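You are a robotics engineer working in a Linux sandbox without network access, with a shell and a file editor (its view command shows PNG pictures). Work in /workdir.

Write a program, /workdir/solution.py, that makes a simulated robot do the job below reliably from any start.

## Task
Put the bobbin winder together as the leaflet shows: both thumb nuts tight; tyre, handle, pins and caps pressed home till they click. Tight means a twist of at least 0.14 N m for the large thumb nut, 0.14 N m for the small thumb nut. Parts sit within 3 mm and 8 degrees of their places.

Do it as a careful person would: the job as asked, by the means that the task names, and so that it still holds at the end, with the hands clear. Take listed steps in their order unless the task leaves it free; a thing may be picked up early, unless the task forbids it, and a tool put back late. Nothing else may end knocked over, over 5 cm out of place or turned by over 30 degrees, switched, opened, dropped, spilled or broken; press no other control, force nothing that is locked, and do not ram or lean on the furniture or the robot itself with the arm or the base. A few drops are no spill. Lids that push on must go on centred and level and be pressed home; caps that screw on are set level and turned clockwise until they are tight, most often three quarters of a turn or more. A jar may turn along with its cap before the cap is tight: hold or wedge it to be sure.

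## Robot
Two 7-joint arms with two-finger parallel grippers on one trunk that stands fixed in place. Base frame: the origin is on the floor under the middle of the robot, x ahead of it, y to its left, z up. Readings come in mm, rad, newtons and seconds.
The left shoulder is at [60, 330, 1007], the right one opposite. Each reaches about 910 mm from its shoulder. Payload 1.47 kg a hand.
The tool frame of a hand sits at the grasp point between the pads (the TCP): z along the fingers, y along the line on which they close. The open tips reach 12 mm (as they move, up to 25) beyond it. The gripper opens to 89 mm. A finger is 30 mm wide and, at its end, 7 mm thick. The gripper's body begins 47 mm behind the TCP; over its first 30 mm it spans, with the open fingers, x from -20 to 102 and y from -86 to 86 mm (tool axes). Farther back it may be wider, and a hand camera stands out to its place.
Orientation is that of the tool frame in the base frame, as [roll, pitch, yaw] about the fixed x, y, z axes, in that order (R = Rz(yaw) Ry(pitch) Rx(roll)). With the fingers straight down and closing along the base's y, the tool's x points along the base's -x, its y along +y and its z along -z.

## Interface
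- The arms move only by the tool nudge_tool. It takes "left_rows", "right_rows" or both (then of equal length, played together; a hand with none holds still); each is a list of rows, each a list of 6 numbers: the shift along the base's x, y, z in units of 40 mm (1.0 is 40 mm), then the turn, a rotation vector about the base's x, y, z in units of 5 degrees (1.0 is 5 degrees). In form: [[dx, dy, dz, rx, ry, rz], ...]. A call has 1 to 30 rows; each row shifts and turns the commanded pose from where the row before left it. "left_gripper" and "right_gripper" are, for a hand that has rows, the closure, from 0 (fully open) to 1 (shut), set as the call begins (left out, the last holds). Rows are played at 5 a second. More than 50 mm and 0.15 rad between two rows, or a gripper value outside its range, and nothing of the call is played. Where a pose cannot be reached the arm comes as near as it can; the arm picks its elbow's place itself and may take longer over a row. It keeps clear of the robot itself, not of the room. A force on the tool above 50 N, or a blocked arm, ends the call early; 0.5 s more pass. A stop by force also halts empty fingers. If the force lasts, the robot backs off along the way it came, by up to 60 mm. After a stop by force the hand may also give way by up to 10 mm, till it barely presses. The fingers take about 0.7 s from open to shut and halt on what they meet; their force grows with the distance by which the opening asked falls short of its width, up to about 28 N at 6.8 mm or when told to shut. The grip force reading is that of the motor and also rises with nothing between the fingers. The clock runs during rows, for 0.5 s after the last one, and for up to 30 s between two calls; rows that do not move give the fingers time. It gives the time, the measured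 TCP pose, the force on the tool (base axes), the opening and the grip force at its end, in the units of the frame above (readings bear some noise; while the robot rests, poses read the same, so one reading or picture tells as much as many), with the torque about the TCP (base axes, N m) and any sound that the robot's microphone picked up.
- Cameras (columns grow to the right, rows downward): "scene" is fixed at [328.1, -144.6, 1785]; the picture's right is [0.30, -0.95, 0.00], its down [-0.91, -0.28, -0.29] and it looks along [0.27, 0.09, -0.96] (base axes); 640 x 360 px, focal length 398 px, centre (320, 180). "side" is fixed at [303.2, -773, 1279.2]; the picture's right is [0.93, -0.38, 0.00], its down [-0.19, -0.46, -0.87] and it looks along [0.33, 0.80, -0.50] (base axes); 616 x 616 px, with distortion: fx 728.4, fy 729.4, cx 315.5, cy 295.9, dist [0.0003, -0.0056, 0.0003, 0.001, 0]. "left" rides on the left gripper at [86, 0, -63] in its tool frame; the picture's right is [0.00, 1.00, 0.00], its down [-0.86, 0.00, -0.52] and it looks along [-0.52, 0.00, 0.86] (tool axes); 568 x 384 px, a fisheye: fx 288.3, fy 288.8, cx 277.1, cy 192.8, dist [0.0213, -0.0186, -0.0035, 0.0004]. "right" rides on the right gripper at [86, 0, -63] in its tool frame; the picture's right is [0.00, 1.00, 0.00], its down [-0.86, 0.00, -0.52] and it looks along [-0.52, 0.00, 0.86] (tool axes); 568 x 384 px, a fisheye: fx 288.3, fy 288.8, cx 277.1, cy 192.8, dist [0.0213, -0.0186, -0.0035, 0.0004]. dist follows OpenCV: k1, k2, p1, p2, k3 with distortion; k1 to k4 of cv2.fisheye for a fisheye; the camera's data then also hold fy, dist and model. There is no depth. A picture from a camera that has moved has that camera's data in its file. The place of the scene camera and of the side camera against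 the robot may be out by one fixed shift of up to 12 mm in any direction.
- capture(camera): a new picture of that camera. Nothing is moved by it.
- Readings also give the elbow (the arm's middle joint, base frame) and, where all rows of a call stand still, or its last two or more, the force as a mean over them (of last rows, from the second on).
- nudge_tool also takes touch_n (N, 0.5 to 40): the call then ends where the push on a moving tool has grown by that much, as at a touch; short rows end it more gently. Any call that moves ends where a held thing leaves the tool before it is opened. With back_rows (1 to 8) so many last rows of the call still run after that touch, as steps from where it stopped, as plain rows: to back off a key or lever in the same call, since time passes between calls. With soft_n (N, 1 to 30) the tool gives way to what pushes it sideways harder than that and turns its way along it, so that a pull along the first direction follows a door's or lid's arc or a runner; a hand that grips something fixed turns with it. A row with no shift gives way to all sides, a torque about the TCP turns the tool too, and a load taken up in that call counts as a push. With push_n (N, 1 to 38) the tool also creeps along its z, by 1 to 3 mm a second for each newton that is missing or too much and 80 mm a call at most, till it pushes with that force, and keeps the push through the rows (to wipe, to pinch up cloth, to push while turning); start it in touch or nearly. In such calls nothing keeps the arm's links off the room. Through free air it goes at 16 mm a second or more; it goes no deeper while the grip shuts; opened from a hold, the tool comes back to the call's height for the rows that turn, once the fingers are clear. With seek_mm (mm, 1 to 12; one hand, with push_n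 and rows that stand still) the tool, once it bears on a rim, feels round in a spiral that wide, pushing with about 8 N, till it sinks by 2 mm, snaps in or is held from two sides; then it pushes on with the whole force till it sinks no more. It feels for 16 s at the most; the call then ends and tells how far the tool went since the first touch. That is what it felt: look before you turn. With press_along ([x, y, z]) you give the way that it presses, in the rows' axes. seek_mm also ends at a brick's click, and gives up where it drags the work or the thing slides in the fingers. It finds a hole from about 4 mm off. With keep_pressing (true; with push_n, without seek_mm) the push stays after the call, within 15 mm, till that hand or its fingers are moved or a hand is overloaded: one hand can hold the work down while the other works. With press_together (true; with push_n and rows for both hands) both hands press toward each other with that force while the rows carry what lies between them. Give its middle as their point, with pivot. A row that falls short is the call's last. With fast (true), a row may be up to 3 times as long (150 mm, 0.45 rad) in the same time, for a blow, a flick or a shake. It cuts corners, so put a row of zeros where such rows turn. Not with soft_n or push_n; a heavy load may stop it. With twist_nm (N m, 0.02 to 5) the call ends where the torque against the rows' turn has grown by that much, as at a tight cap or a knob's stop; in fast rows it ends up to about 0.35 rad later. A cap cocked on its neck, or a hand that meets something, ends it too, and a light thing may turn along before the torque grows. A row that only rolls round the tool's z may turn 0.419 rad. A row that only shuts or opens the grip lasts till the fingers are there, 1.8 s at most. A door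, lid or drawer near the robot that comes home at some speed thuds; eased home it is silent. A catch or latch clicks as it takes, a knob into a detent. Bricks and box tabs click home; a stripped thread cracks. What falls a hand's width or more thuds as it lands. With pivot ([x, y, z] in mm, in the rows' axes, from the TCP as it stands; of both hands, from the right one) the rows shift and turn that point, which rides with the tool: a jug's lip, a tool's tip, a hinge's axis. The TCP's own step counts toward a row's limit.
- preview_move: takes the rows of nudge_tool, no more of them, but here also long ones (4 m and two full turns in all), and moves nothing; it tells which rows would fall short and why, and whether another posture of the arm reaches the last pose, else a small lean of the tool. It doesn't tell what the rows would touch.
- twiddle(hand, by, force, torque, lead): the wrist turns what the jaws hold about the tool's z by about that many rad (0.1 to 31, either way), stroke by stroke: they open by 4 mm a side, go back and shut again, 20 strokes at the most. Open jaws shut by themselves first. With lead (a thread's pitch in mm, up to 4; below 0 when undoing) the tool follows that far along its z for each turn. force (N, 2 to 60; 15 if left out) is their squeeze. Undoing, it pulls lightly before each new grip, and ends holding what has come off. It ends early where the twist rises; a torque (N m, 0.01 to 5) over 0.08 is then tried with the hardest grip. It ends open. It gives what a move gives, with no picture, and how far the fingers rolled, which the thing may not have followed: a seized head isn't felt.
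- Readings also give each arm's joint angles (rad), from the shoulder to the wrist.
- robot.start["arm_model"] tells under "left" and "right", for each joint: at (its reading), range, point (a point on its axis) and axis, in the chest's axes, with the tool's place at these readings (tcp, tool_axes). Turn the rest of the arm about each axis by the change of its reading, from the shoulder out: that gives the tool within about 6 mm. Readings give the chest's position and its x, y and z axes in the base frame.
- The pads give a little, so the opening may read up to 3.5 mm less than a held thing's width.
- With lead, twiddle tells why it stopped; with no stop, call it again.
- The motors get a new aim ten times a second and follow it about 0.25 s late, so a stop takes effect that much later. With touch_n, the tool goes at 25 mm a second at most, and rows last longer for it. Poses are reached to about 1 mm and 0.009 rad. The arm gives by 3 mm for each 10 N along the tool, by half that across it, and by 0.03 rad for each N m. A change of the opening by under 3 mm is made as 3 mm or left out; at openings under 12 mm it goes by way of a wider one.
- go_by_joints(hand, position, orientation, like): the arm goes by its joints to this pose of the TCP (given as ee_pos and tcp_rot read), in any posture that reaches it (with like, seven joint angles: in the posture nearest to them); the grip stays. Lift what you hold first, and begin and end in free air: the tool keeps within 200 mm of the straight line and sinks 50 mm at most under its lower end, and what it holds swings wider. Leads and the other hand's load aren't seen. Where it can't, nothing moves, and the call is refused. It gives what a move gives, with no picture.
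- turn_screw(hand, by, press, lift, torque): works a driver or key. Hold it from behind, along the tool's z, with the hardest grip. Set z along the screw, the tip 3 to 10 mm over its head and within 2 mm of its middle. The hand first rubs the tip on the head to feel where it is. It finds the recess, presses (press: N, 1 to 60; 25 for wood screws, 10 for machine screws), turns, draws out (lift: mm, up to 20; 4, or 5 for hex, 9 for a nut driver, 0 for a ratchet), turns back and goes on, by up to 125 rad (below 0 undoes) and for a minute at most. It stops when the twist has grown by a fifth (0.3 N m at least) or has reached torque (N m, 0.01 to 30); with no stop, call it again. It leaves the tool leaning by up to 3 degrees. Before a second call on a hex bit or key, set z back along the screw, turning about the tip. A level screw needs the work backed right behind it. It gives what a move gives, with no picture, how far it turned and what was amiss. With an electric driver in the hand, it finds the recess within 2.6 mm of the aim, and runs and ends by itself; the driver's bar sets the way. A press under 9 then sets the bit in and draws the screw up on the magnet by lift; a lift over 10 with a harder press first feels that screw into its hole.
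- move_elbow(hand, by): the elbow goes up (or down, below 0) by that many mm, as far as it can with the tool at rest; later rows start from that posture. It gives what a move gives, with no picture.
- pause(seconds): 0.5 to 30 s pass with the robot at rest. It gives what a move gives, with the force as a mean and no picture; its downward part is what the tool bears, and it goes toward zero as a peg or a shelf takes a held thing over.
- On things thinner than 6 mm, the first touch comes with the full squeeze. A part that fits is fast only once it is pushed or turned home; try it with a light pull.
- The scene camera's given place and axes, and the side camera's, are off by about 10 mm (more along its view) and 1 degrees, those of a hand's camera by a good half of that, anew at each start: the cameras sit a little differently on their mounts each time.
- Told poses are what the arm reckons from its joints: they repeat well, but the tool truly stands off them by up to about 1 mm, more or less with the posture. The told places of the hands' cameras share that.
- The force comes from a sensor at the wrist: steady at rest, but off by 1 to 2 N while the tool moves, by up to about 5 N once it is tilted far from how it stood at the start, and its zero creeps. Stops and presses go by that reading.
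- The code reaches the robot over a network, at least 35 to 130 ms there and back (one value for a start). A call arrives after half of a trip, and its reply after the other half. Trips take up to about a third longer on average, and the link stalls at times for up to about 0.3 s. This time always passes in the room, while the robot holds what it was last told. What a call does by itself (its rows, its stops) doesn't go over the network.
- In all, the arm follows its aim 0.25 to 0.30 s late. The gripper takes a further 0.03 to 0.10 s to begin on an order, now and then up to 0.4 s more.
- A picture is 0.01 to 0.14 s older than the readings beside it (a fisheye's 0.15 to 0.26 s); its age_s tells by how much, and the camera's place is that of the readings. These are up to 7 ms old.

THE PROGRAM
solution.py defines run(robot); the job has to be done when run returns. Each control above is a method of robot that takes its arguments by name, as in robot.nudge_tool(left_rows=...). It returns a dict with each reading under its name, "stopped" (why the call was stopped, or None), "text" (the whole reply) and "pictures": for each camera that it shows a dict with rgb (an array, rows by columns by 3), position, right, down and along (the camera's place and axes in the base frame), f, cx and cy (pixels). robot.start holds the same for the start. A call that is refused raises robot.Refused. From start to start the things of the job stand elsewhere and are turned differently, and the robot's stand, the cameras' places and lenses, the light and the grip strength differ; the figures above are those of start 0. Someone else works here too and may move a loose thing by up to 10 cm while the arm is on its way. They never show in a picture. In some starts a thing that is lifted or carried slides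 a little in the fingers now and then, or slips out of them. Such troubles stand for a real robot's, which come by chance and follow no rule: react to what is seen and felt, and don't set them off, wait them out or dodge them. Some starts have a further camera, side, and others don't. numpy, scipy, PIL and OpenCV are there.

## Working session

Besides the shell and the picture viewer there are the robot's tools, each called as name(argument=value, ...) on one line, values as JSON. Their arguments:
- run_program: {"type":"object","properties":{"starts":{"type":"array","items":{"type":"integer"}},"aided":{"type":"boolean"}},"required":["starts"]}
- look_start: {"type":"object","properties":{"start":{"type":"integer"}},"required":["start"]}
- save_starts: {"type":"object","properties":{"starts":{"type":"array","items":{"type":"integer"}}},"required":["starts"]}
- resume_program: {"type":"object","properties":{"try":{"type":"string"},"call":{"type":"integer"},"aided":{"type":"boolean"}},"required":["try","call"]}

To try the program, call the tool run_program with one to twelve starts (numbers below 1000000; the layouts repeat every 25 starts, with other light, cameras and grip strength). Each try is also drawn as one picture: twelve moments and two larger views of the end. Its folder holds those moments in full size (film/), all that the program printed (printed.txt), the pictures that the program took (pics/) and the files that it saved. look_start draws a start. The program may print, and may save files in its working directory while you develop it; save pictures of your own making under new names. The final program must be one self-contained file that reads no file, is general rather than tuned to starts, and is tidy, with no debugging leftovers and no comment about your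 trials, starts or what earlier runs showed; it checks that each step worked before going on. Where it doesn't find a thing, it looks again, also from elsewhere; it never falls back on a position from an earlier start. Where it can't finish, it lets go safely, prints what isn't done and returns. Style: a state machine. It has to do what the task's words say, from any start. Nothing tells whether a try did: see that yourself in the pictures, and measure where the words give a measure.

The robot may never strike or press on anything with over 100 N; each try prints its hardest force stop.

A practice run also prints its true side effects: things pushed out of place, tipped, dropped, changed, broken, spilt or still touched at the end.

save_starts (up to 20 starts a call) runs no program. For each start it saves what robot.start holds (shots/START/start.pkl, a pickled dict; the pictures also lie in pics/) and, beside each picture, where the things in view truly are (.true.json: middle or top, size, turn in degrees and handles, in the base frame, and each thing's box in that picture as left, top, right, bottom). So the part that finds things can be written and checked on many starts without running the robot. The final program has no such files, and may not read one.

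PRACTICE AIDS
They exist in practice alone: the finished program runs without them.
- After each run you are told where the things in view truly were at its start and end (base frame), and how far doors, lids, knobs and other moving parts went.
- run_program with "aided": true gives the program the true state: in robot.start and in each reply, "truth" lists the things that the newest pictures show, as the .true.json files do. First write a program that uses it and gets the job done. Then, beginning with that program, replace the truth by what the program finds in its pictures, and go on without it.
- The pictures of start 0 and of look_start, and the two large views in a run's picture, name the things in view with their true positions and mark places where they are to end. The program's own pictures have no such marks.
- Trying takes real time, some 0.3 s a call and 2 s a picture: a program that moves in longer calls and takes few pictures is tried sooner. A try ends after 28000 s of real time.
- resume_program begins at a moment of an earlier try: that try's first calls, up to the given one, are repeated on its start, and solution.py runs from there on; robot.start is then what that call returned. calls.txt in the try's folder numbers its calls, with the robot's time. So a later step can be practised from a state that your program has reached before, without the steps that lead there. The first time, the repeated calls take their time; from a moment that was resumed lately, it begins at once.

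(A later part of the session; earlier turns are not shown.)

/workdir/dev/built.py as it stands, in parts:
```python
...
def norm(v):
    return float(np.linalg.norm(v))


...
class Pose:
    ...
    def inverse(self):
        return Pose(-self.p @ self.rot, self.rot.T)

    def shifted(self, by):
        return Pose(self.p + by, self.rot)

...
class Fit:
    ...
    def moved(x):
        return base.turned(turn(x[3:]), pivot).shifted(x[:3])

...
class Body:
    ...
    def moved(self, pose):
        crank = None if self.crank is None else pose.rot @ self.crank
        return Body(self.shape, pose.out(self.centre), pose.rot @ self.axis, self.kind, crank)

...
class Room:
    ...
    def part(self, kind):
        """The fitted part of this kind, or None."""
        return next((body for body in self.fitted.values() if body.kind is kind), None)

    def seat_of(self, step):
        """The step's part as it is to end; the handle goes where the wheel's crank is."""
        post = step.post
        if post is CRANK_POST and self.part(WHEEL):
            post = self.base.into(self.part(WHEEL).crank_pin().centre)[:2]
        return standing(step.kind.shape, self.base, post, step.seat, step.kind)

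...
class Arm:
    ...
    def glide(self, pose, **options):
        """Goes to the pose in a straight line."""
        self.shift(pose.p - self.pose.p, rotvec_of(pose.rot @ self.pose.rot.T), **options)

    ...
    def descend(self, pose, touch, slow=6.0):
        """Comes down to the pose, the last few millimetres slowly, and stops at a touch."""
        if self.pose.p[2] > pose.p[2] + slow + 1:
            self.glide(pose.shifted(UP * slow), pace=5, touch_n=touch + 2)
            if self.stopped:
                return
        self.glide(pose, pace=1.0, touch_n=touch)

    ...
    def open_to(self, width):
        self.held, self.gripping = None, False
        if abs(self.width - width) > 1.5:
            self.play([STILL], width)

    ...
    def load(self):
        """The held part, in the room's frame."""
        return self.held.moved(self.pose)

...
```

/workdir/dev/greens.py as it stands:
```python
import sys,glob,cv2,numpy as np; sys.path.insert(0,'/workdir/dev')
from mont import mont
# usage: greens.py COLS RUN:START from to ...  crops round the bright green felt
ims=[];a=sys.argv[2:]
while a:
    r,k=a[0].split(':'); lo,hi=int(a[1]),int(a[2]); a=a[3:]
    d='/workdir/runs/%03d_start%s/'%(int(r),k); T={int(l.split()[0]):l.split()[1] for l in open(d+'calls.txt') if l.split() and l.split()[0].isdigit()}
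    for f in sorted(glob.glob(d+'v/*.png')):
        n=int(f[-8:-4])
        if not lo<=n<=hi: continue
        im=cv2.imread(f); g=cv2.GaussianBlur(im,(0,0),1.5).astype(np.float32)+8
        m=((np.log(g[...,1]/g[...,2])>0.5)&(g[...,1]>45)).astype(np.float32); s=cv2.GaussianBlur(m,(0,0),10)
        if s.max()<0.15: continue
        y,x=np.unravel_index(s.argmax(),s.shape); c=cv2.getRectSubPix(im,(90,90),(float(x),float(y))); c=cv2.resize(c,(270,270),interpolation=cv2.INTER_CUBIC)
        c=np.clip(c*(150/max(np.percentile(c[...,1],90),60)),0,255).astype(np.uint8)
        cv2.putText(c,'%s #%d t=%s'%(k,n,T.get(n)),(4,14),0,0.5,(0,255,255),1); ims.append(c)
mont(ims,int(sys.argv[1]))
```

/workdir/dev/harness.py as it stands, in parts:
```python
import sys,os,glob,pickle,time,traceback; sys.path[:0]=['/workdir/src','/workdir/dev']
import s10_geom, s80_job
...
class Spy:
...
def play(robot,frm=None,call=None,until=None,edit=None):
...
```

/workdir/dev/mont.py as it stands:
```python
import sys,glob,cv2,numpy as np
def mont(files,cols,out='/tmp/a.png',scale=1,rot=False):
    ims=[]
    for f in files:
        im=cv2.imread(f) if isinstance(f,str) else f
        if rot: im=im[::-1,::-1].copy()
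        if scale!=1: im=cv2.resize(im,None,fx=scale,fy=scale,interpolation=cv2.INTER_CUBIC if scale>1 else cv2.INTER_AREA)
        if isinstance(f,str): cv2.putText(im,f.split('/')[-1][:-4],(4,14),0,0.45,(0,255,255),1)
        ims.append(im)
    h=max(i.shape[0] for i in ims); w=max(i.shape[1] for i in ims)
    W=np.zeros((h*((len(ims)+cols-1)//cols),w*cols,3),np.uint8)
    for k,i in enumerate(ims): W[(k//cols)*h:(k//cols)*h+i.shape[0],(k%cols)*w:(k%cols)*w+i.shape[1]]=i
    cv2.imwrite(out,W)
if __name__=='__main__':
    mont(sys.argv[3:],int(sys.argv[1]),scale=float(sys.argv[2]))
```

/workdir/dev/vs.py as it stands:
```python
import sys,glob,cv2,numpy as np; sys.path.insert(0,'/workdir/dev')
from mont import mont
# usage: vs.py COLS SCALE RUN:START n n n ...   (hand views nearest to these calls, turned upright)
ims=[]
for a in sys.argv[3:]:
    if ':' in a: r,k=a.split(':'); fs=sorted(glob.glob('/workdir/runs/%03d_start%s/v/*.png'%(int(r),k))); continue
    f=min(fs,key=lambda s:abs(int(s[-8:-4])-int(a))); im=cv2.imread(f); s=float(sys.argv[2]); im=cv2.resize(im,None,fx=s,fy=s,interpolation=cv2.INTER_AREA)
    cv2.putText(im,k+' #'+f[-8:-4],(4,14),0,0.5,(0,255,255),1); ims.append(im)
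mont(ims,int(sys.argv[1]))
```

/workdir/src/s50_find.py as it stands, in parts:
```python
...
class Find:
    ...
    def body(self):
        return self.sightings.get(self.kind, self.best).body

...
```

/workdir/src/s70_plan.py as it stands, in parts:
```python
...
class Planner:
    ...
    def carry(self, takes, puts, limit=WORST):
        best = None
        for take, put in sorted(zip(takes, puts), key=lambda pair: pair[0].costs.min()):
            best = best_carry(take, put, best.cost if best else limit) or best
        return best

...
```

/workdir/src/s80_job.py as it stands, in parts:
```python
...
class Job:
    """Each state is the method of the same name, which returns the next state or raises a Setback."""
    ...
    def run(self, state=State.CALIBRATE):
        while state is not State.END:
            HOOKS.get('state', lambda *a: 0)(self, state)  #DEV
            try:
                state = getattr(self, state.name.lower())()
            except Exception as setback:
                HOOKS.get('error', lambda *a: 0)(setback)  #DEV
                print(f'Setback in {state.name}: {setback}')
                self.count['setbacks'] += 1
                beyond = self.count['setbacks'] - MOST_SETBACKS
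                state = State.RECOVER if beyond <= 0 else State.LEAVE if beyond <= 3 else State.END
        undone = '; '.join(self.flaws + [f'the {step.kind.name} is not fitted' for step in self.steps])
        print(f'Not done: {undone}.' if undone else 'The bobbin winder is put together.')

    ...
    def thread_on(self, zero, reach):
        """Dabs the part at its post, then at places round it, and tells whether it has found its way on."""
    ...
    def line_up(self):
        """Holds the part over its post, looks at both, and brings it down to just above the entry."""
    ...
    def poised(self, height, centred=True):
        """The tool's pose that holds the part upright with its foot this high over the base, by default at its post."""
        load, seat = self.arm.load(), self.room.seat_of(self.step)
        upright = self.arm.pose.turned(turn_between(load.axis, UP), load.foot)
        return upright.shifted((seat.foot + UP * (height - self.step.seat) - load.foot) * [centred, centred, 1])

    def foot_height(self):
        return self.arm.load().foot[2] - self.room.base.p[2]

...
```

```bash
cd /workdir && grep -v "^    #" runs/036_start28/out.txt | head -20 | cut -c1-160; echo; head -60 runs/037_start28/out.txt | cut -c1-160;  python dev/greens.py 6 29:28 1243 1345
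```

```text
VERIFY #1333 cotton spool t=0 cpu=0
   base 56 [737.1   90.14 755.82] 0.05
   on post [(0.8, 2, 0.64, 0.71), (0.8, 2, 0.64, 0.71)]
   tip [ 1.15 -1.43 -0.11] 0.33
   felt [(2.2, 0.11, -15, 0.14), (10.5, 0.36, 5, 0.59)]
CENTRE_FELT #1342 cotton spool t=1895 cpu=1
  squeeze [l l10 to19 y0 top o61 c2.4]
   base 61 [737.    90.23 755.82] 0.09
Setback in CENTRE_FELT: the fingers did not get hold of the felt pad
RECOVER #1352 cotton spool t=1914 cpu=2
VERIFY #1356 cotton spool t=1920 cpu=2
   base 60 [737.26  90.4  755.82] 0.03
   on post [(0.7, 2, 0.64, 0.67), (0.7, 2, 0.64, 0.67)]
   tip [ 0.43 -0.82  0.  ] 0.43
   felt [(0.9, 0.07, -19, 0.33), (9.0, 0.52, 16, 0.58)]
CENTRE_FELT #1365 cotton spool t=1930 cpu=3
  squeeze [l l10 to27 y0 top o58 c2.8]
   base 63 [737.09  90.41 755.82] 0.08
Setback in CENTRE_FELT: the fingers did not get hold of the felt pad
RECOVER #1375 cotton spool t=1948 cpu=3

VERIFY #1333 cotton spool t=0 cpu=0
    #1335 tcp [ 28.4  92.5 135.6] F [-0.3  1.1 -0.3] w 0.0  
   base 55 [737.14  90.12 755.82] 0.06
   on post [(0.5, 2, 0.65, 0.71), (0.5, 2, 0.65, 0.71)]
   tip [ 1.3  -1.29 -0.25] 0.37
   felt [(2.1, 0.13, -14, 0.14), (11.0, 0.41, 8, 0.56)]
To be fitted anew: the felt pad is off centre
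TAKE_OFF #1342 felt pad t=1893 cpu=1
PICK #1342 felt pad t=1893 cpu=2
  carry 0.2 grip 0.0 [l l10 to-3 y0 top o36 c0.1] [l l10 to1 y0 top o36 c0.1]
   hover [1.15 0.54 0.02] 0.51 54
    #1350 tcp [28.6 93.3 81.7] F [ 0.2  0.9 -0.3] w 36.0 {'touch_n': 6} 
    #1351 tcp [28.4 93.1 75.5] F [-0.1  0.9 -0.5] w 36.0 {'touch_n': 4} 
    #1352 tcp [28.6 93.  75.3] F [0.3 0.8 1.3] w 28.1  
SET_DOWN #1353 felt pad t=1910 cpu=2
    #1357 foot [-129.9   -0.4   -9.9] F [-0.5  0.6 -0.4] w 27.7 {'touch_n': 4.5} 
    #1358 foot [-129.5    0.3  -16.3] F [-0.1  0.7 -0.3] w 27.7 {'touch_n': 2.5} stopped in row 10 (left hand): TOUCH
INSPECT #1360 felt pad t=1921 cpu=2
TAKE_OFF #1360 felt pad t=1921 cpu=2
PICK #1360 felt pad t=1921 cpu=3
  carry 6.5 grip 4.8 [l l10 to-47 y0 top o42 c1.2] [l l10 to-27 y0 top o42 c0.5]
   hover [-1.03  0.17  0.11] 0.56 44
    #1368 tcp [37.3 75.5 55.8] F [-0.5  0.8 -0.3] w 41.8 {'touch_n': 6} 
    #1369 tcp [37.2 74.9 48.9] F [-0.4  0.7 -0.4] w 41.8 {'touch_n': 4} 
    #1370 tcp [37.2 74.9 49. ] F [-1.   1.   0.3] w 33.1  
    #1371 foot [27.9 79.2 52.4] F [ -0.5  -2.  -17.2] w 33.1  
    #1372 foot [38.1 85.  82.8] F [-0.2  0.7 -0.9] w 33.1  heard: pop
Setback in PICK: the left arm fell short: None
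RECOVER #1372 felt pad t=1938 cpu=3
    #1376 foot [-129.7   66.4    4.1] F [-0.4  0.4 -1.1] w 33.1 {'touch_n': 4.5} stopped in row 8 (left hand): TOUCH
INSPECT #1379 felt pad t=1950 cpu=4
    #1380 tcp [-336.8  390.6  265.7] F [-0.5  0.6 -0.5] w 0.0  
   nothing at felt pad [607. 156. 744.]
INSPECT #1391 felt pad t=1966 cpu=4
SURVEY #1391 felt pad t=1966 cpu=4
    #1438 tcp [-349.8 -562.5  266. ] F [ 0.1 -0.3 -0.7] w 0.0  
   find cotton spool [608.  90. 761.] tilt 0 cotton_spool:76
   find spool cap [670. 376. 753.] tilt 0 spool_cap:54
   find bobbin cap [ 672. -160.  755.] tilt 0 bobbin_cap:40
INSPECT #1474 felt pad t=2052 cpu=15
SURVEY #1474 felt pad t=2052 cpu=15
   find cotton spool [608.  90. 761.] tilt 0 cotton_spool:68
   find spool cap [670. 376. 753.] tilt 0 spool_cap:53
   find bobbin cap [ 672. -160.  755.] tilt 0 bobbin_cap:34
INSPECT #1571 felt pad t=2168 cpu=27
SURVEY #1571 felt pad t=2168 cpu=27
   find cotton spool [608.  90. 761.] tilt 0 cotton_spool:78
   find spool cap [670. 376. 753.] tilt 0 spool_cap:56
   find bobbin cap [ 672. -160.  755.] tilt 0 bobbin_cap:42
INSPECT #1651 felt pad t=2256 cpu=37
SURVEY #1651 felt pad t=2256 cpu=37
   find cotton spool [608.  90. 761.] tilt 0 cotton_spool:68 spool_cap:7
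   find spool cap [670. 376. 753.] tilt 0 spool_cap:51
   find bobbin cap [ 672. -160.  755.] tilt 0 bobbin_cap:35
INSPECT #1749 felt pad t=2374 cpu=49
SURVEY #1749 felt pad t=2374 cpu=49
   find cotton spool [608.  90. 761.] tilt 0 cotton_spool:76 spool_cap:6
   find spool cap [670. 376. 753.] tilt 0 spool_cap:54
   find bobbin cap [ 672. -160.  755.] tilt 0 bobbin_cap:43
INSPECT #1828 felt pad t=2460 cpu=60
```

View /tmp/a.png

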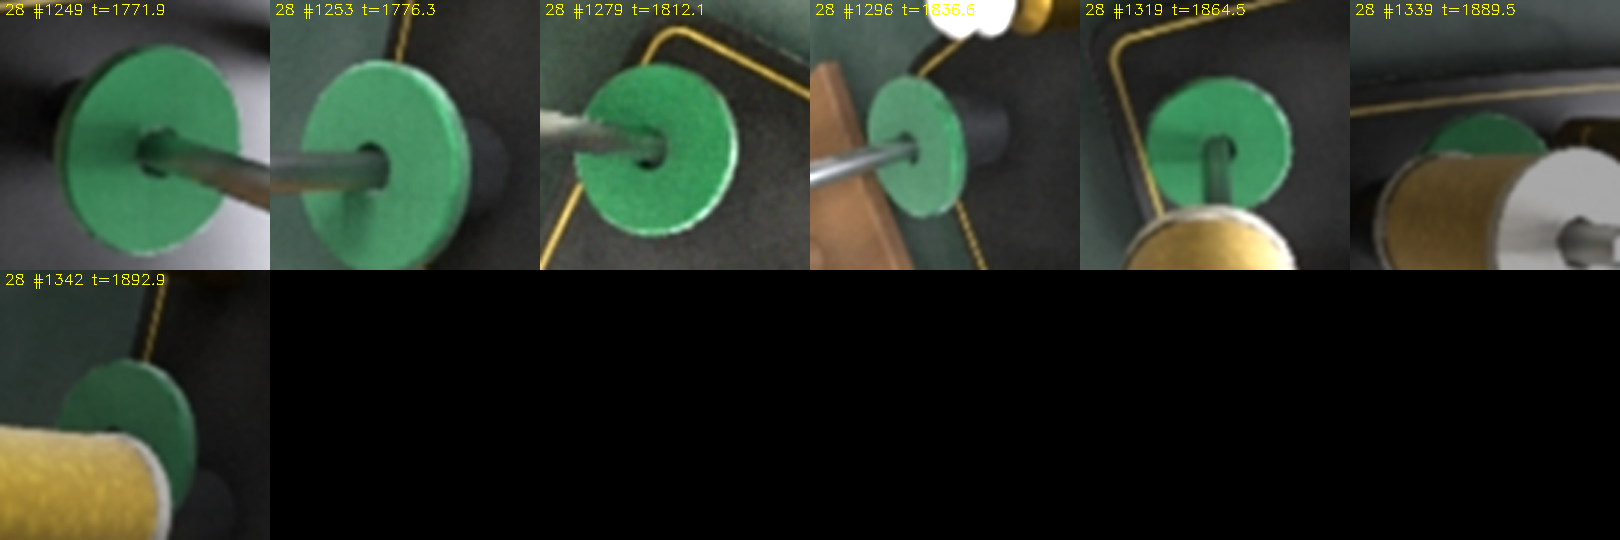

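```bash
cd /workdir && grep " T " runs/030_start28/out.txt | cut -c1-200 | head -30; ls dev/*.png *.png 2>/dev/null | head -30
```

```text
      T 1316 go_by_joints [] [('felt pad', None), ('cotton spool', None), ('spool pin', None)]
      T 1317 nudge_tool [] [('felt pad', None), ('cotton spool', None), ('spool pin', None)]
      T 1318 pause [] [('felt pad', None), ('cotton spool', None), ('spool pin', None)]
      T 1319 capture ['left'] [('felt pad', None), ('cotton spool', None), ('spool pin', None)]
      T 1320 nudge_tool [] [('felt pad', None), ('cotton spool', None), ('spool pin', None)]
      T 1321 nudge_tool [] [('felt pad', None), ('cotton spool', None), ('spool pin', None)]
      T 1322 nudge_tool [] [('felt pad', None), ('cotton spool', None), ('spool pin', None)]
      T 1323 nudge_tool [] [('felt pad', None), ('cotton spool', None), ('spool pin', None)]
      T 1324 nudge_tool [] [('felt pad', None), ('cotton spool', None), ('spool pin', None)]
      T 1325 nudge_tool [] [('felt pad', None), ('cotton spool', None), ('spool pin', None)]
      T 1326 nudge_tool [] [('felt pad', None), ('cotton spool', None), ('spool pin', None)]
      T 1327 nudge_tool [] [('felt pad', None), ('cotton spool', None), ('spool pin', None)]
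      T 1328 nudge_tool [] [('felt pad', None), ('cotton spool', None), ('spool pin', None)]
      T 1329 nudge_tool [] [('felt pad', None), ('cotton spool', None), ('spool pin', None)]
      T 1330 nudge_tool [] [('felt pad', None), ('cotton spool', None), ('spool pin', None)]
      T 1331 nudge_tool [] [('felt pad', None), ('cotton spool', None), ('spool pin', None)]
      T 1332 nudge_tool [] [('felt pad', None), ('cotton spool', None), ('spool pin', None)]
      T 1333 nudge_tool [] [('felt pad', None), ('cotton spool', None), ('spool pin', None)]
      T 1334 nudge_tool [] [('felt pad', None), ('cotton spool', None), ('spool pin', None)]
      T 1335 nudge_tool [] [('felt pad', None), ('cotton spool', None), ('spool pin', None)]
      T 1336 nudge_tool [] [('felt pad', None), ('cotton spool', None), ('spool pin', None)]
      T 1337 nudge_tool [] [('felt pad', None), ('cotton spool', None), ('spool pin', None)]
      T 1338 nudge_tool [] [('felt pad', None), ('cotton spool', None), ('spool pin', None)]
      T 1339 nudge_tool [] [('felt pad', None), ('cotton spool', None), ('spool pin', None)]
      T 1340 nudge_tool [] [('felt pad', None), ('cotton spool', None), ('spool pin', None)]
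      T 1341 nudge_tool [] [('felt pad', None), ('cotton spool', None), ('spool pin', None)]
      T 1342 nudge_tool [] [('felt pad', None), ('cotton spool', None), ('spool pin', None)]
      T 1343 nudge_tool [] [('felt pad', None), ('cotton spool', None), ('spool pin', None)]
      T 1344 nudge_tool [] [('felt pad', None), ('cotton spool', None), ('spool pin', None)]
      T 1345 nudge_tool [] [('felt pad', None), ('cotton spool', None), ('spool pin', None)]
```

```bash
cd /workdir && f=$(ls shots/0/pics/*.true.json | head -1); python -c "
import json,sys; t=json.load(open('$f')); t=t if isinstance(t,list) else t.get('things',t); print([x for x in t if 'felt' in str(x)])"; python dev/vs.py 1 2.0 57:96 1417; for s in "57:90 1410 1426" "29:28 1315 1333" "57:96 1443 1454"; do set -- $s; r=${1%:*}; k=${1#*:}; awk -v a=$2 -v b=$3 '/^    #/{n=substr($1,2)+0; if(n>=a&&n<=b)print}' runs/0${r}_start$k/out.txt | cut -c1-150; echo; done
```

```text
[{'name': 'felt pad', 'centre': [683.0, 312.0, 758.0], 'size': [34.0, 32.0, 4.0], 'yaw': -94.0, 'tilt': 0, 'foot_top_z': [756.0, 760.0], 'box': [345, 239, 363, 255]}]
    #1410 tcp [ 33.7 275.3  47.5] F [-1.7  1.3  1. ] w 36.1 {'touch_n': 6} 
    #1411 tcp [ 33.5 275.4  40.2] F [-1.7  1.3  0.8] w 36.1 {'touch_n': 4} 
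    #1412 tcp [ 33.6 275.4  40.5] F [-1.8  1.3  1.1] w 27.7  
    #1421 foot [30.5 93.1 75.4] F [-1.8  1.   0.7] w 27.7 {'touch_n': 4} 
    #1423 foot [30.1 92.1 32. ] F [-1.9  1.4  0.6] w 27.7 {'touch_n': 6} 
    #1424 foot [30.8 92.3 25.8] F [-2.8  1.7  3.5] w 27.7 {'touch_n': 4} 

    #1322 foot [30.5 91.8 78.8] F [0.  0.9 0.5] w 27.7 {'touch_n': 4} stopped in row 7 (left hand): TOUCH
    #1324 foot [30.7 91.8 78.9] F [-0.3  0.8  6. ] w 27.7  
    #1325 foot [30.  91.7 78.7] F [-0.2  1.4  7.6] w 27.7  
    #1329 foot [31.8 91.9 74.1] F [-0.3  0.7 -0.6] w 27.7 {'touch_n': 4} 
    #1330 foot [31.6 91.9 31.5] F [-0.2  0.   0.1] w 27.7 {'touch_n': 6} 
    #1331 foot [31.5 91.4 26.6] F [-1.   0.8  3.1] w 27.7 {'touch_n': 4} 

    #1450 foot [-0.2  1.6 49.1] F [-1.4  0.4 -1.1] w 19.9 {'touch_n': 4} 
    #1451 foot [ 0.1  1.4 36.6] F [-1.7  0.  -0.8] w 19.9 {'touch_n': 6} 
    #1452 foot [ 0.1  1.2 30.5] F [-2.3 -0.2  1.6] w 19.9 {'touch_n': 4} 
```

View /workdir/start0/pics/000_side.png

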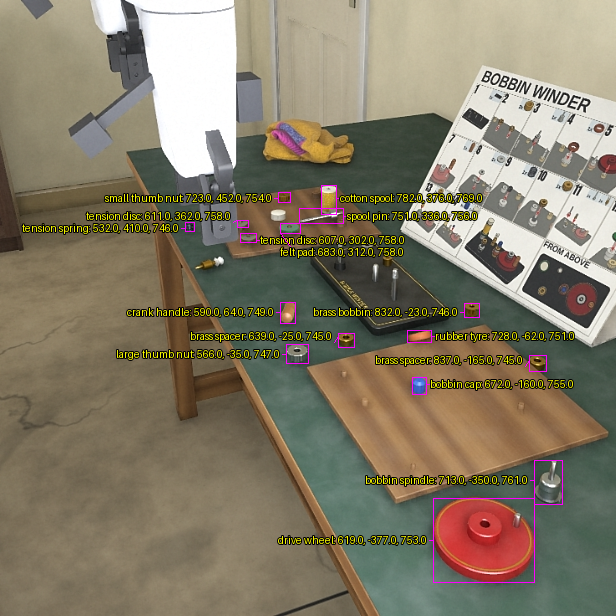

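```bash
cd /workdir && cat > dev/probe_felt.py <<'E'
import sys; sys.path.insert(0,'/workdir/dev')
from harness import *
T={}; last=[None]
do=Spy.do
def doing(s,name,a):
    r=do(s,name,a); t=r.get('truth') or []; t=t if isinstance(t,list) else sum(t.values(),[])
    for x in t:
        if isinstance(x,dict): T[x.get('name')]=x
    if s.job.room and s.job.room.part(FELT):
        now=[(T[n]['centre'],T[n]['yaw'],T[n].get('tilt')) for n in ('felt pad','spool pin') if n in T]
        if now!=last[0]: print('      T',s.n+1,name,now)
        last[0]=now
    return r
Spy.do=doing
def off(): return norm(np.array(T['felt pad']['centre'][:2])-T['spool pin']['centre'][:2])
fit0=Job.fit
def fit(self):
    arm,step=self.arm,self.step
    if step.kind is not SPOOL: return fit0(self)
    for reach in (1.5,2.8,4.0):
        zero=self.line_up()
        if self.thread_on(zero,reach): break
    arm.glide(self.poised(self.foot_height()),pace=0.5)
    arm.descend(self.poised(step.seat+6,False),4,0)
    rng=np.random.default_rng(1)
    for i in range(110):
        style='B' if i<45 else 'A'; print('TRIAL',i,style)
        side=np.r_[rng.normal(0,0.7,2),0]
        arm.glide(self.poised(step.seat+6).shifted(side),pace=5)
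        arm.descend(self.poised(step.seat+(2 if style=='B' else -3),False),4,12); print('  foot %.1f'%self.foot_height())
        arm.open_to(self.carry.put.opening)
        if i%5==4: arm.robot.capture(camera=arm.side)
        if off()>4: print('EVENT',i,style); raise SystemExit
        arm.play([STILL],0); arm.held=self.room.seat_of(step).moved(arm.pose.inverse()); 
        if i%4==3:
            arm.open_to(self.carry.put.opening); arm.glide(self.carry.put.pose.shifted(self.room.seat_of(step).centre-self.carry.put.body.centre),pace=5); arm.play([STILL],0); arm.held=self.room.seat_of(step).moved(arm.pose.inverse())
        arm.held.centre[1]=0
    print('NO EVENT'); raise SystemExit
Job.fit=fit; Job.will_be_shut_in=lambda s,b:False
def edit(job,state): job.steps.sort(key=lambda s:s.kind not in (SPOOL_PIN,FELT,SPOOL))
def run(robot): play(robot,edit=edit,until=lambda job,s: job.count['setbacks']>3)
E
cp dev/probe_felt.py solution.py
```

```text
(no output)
```

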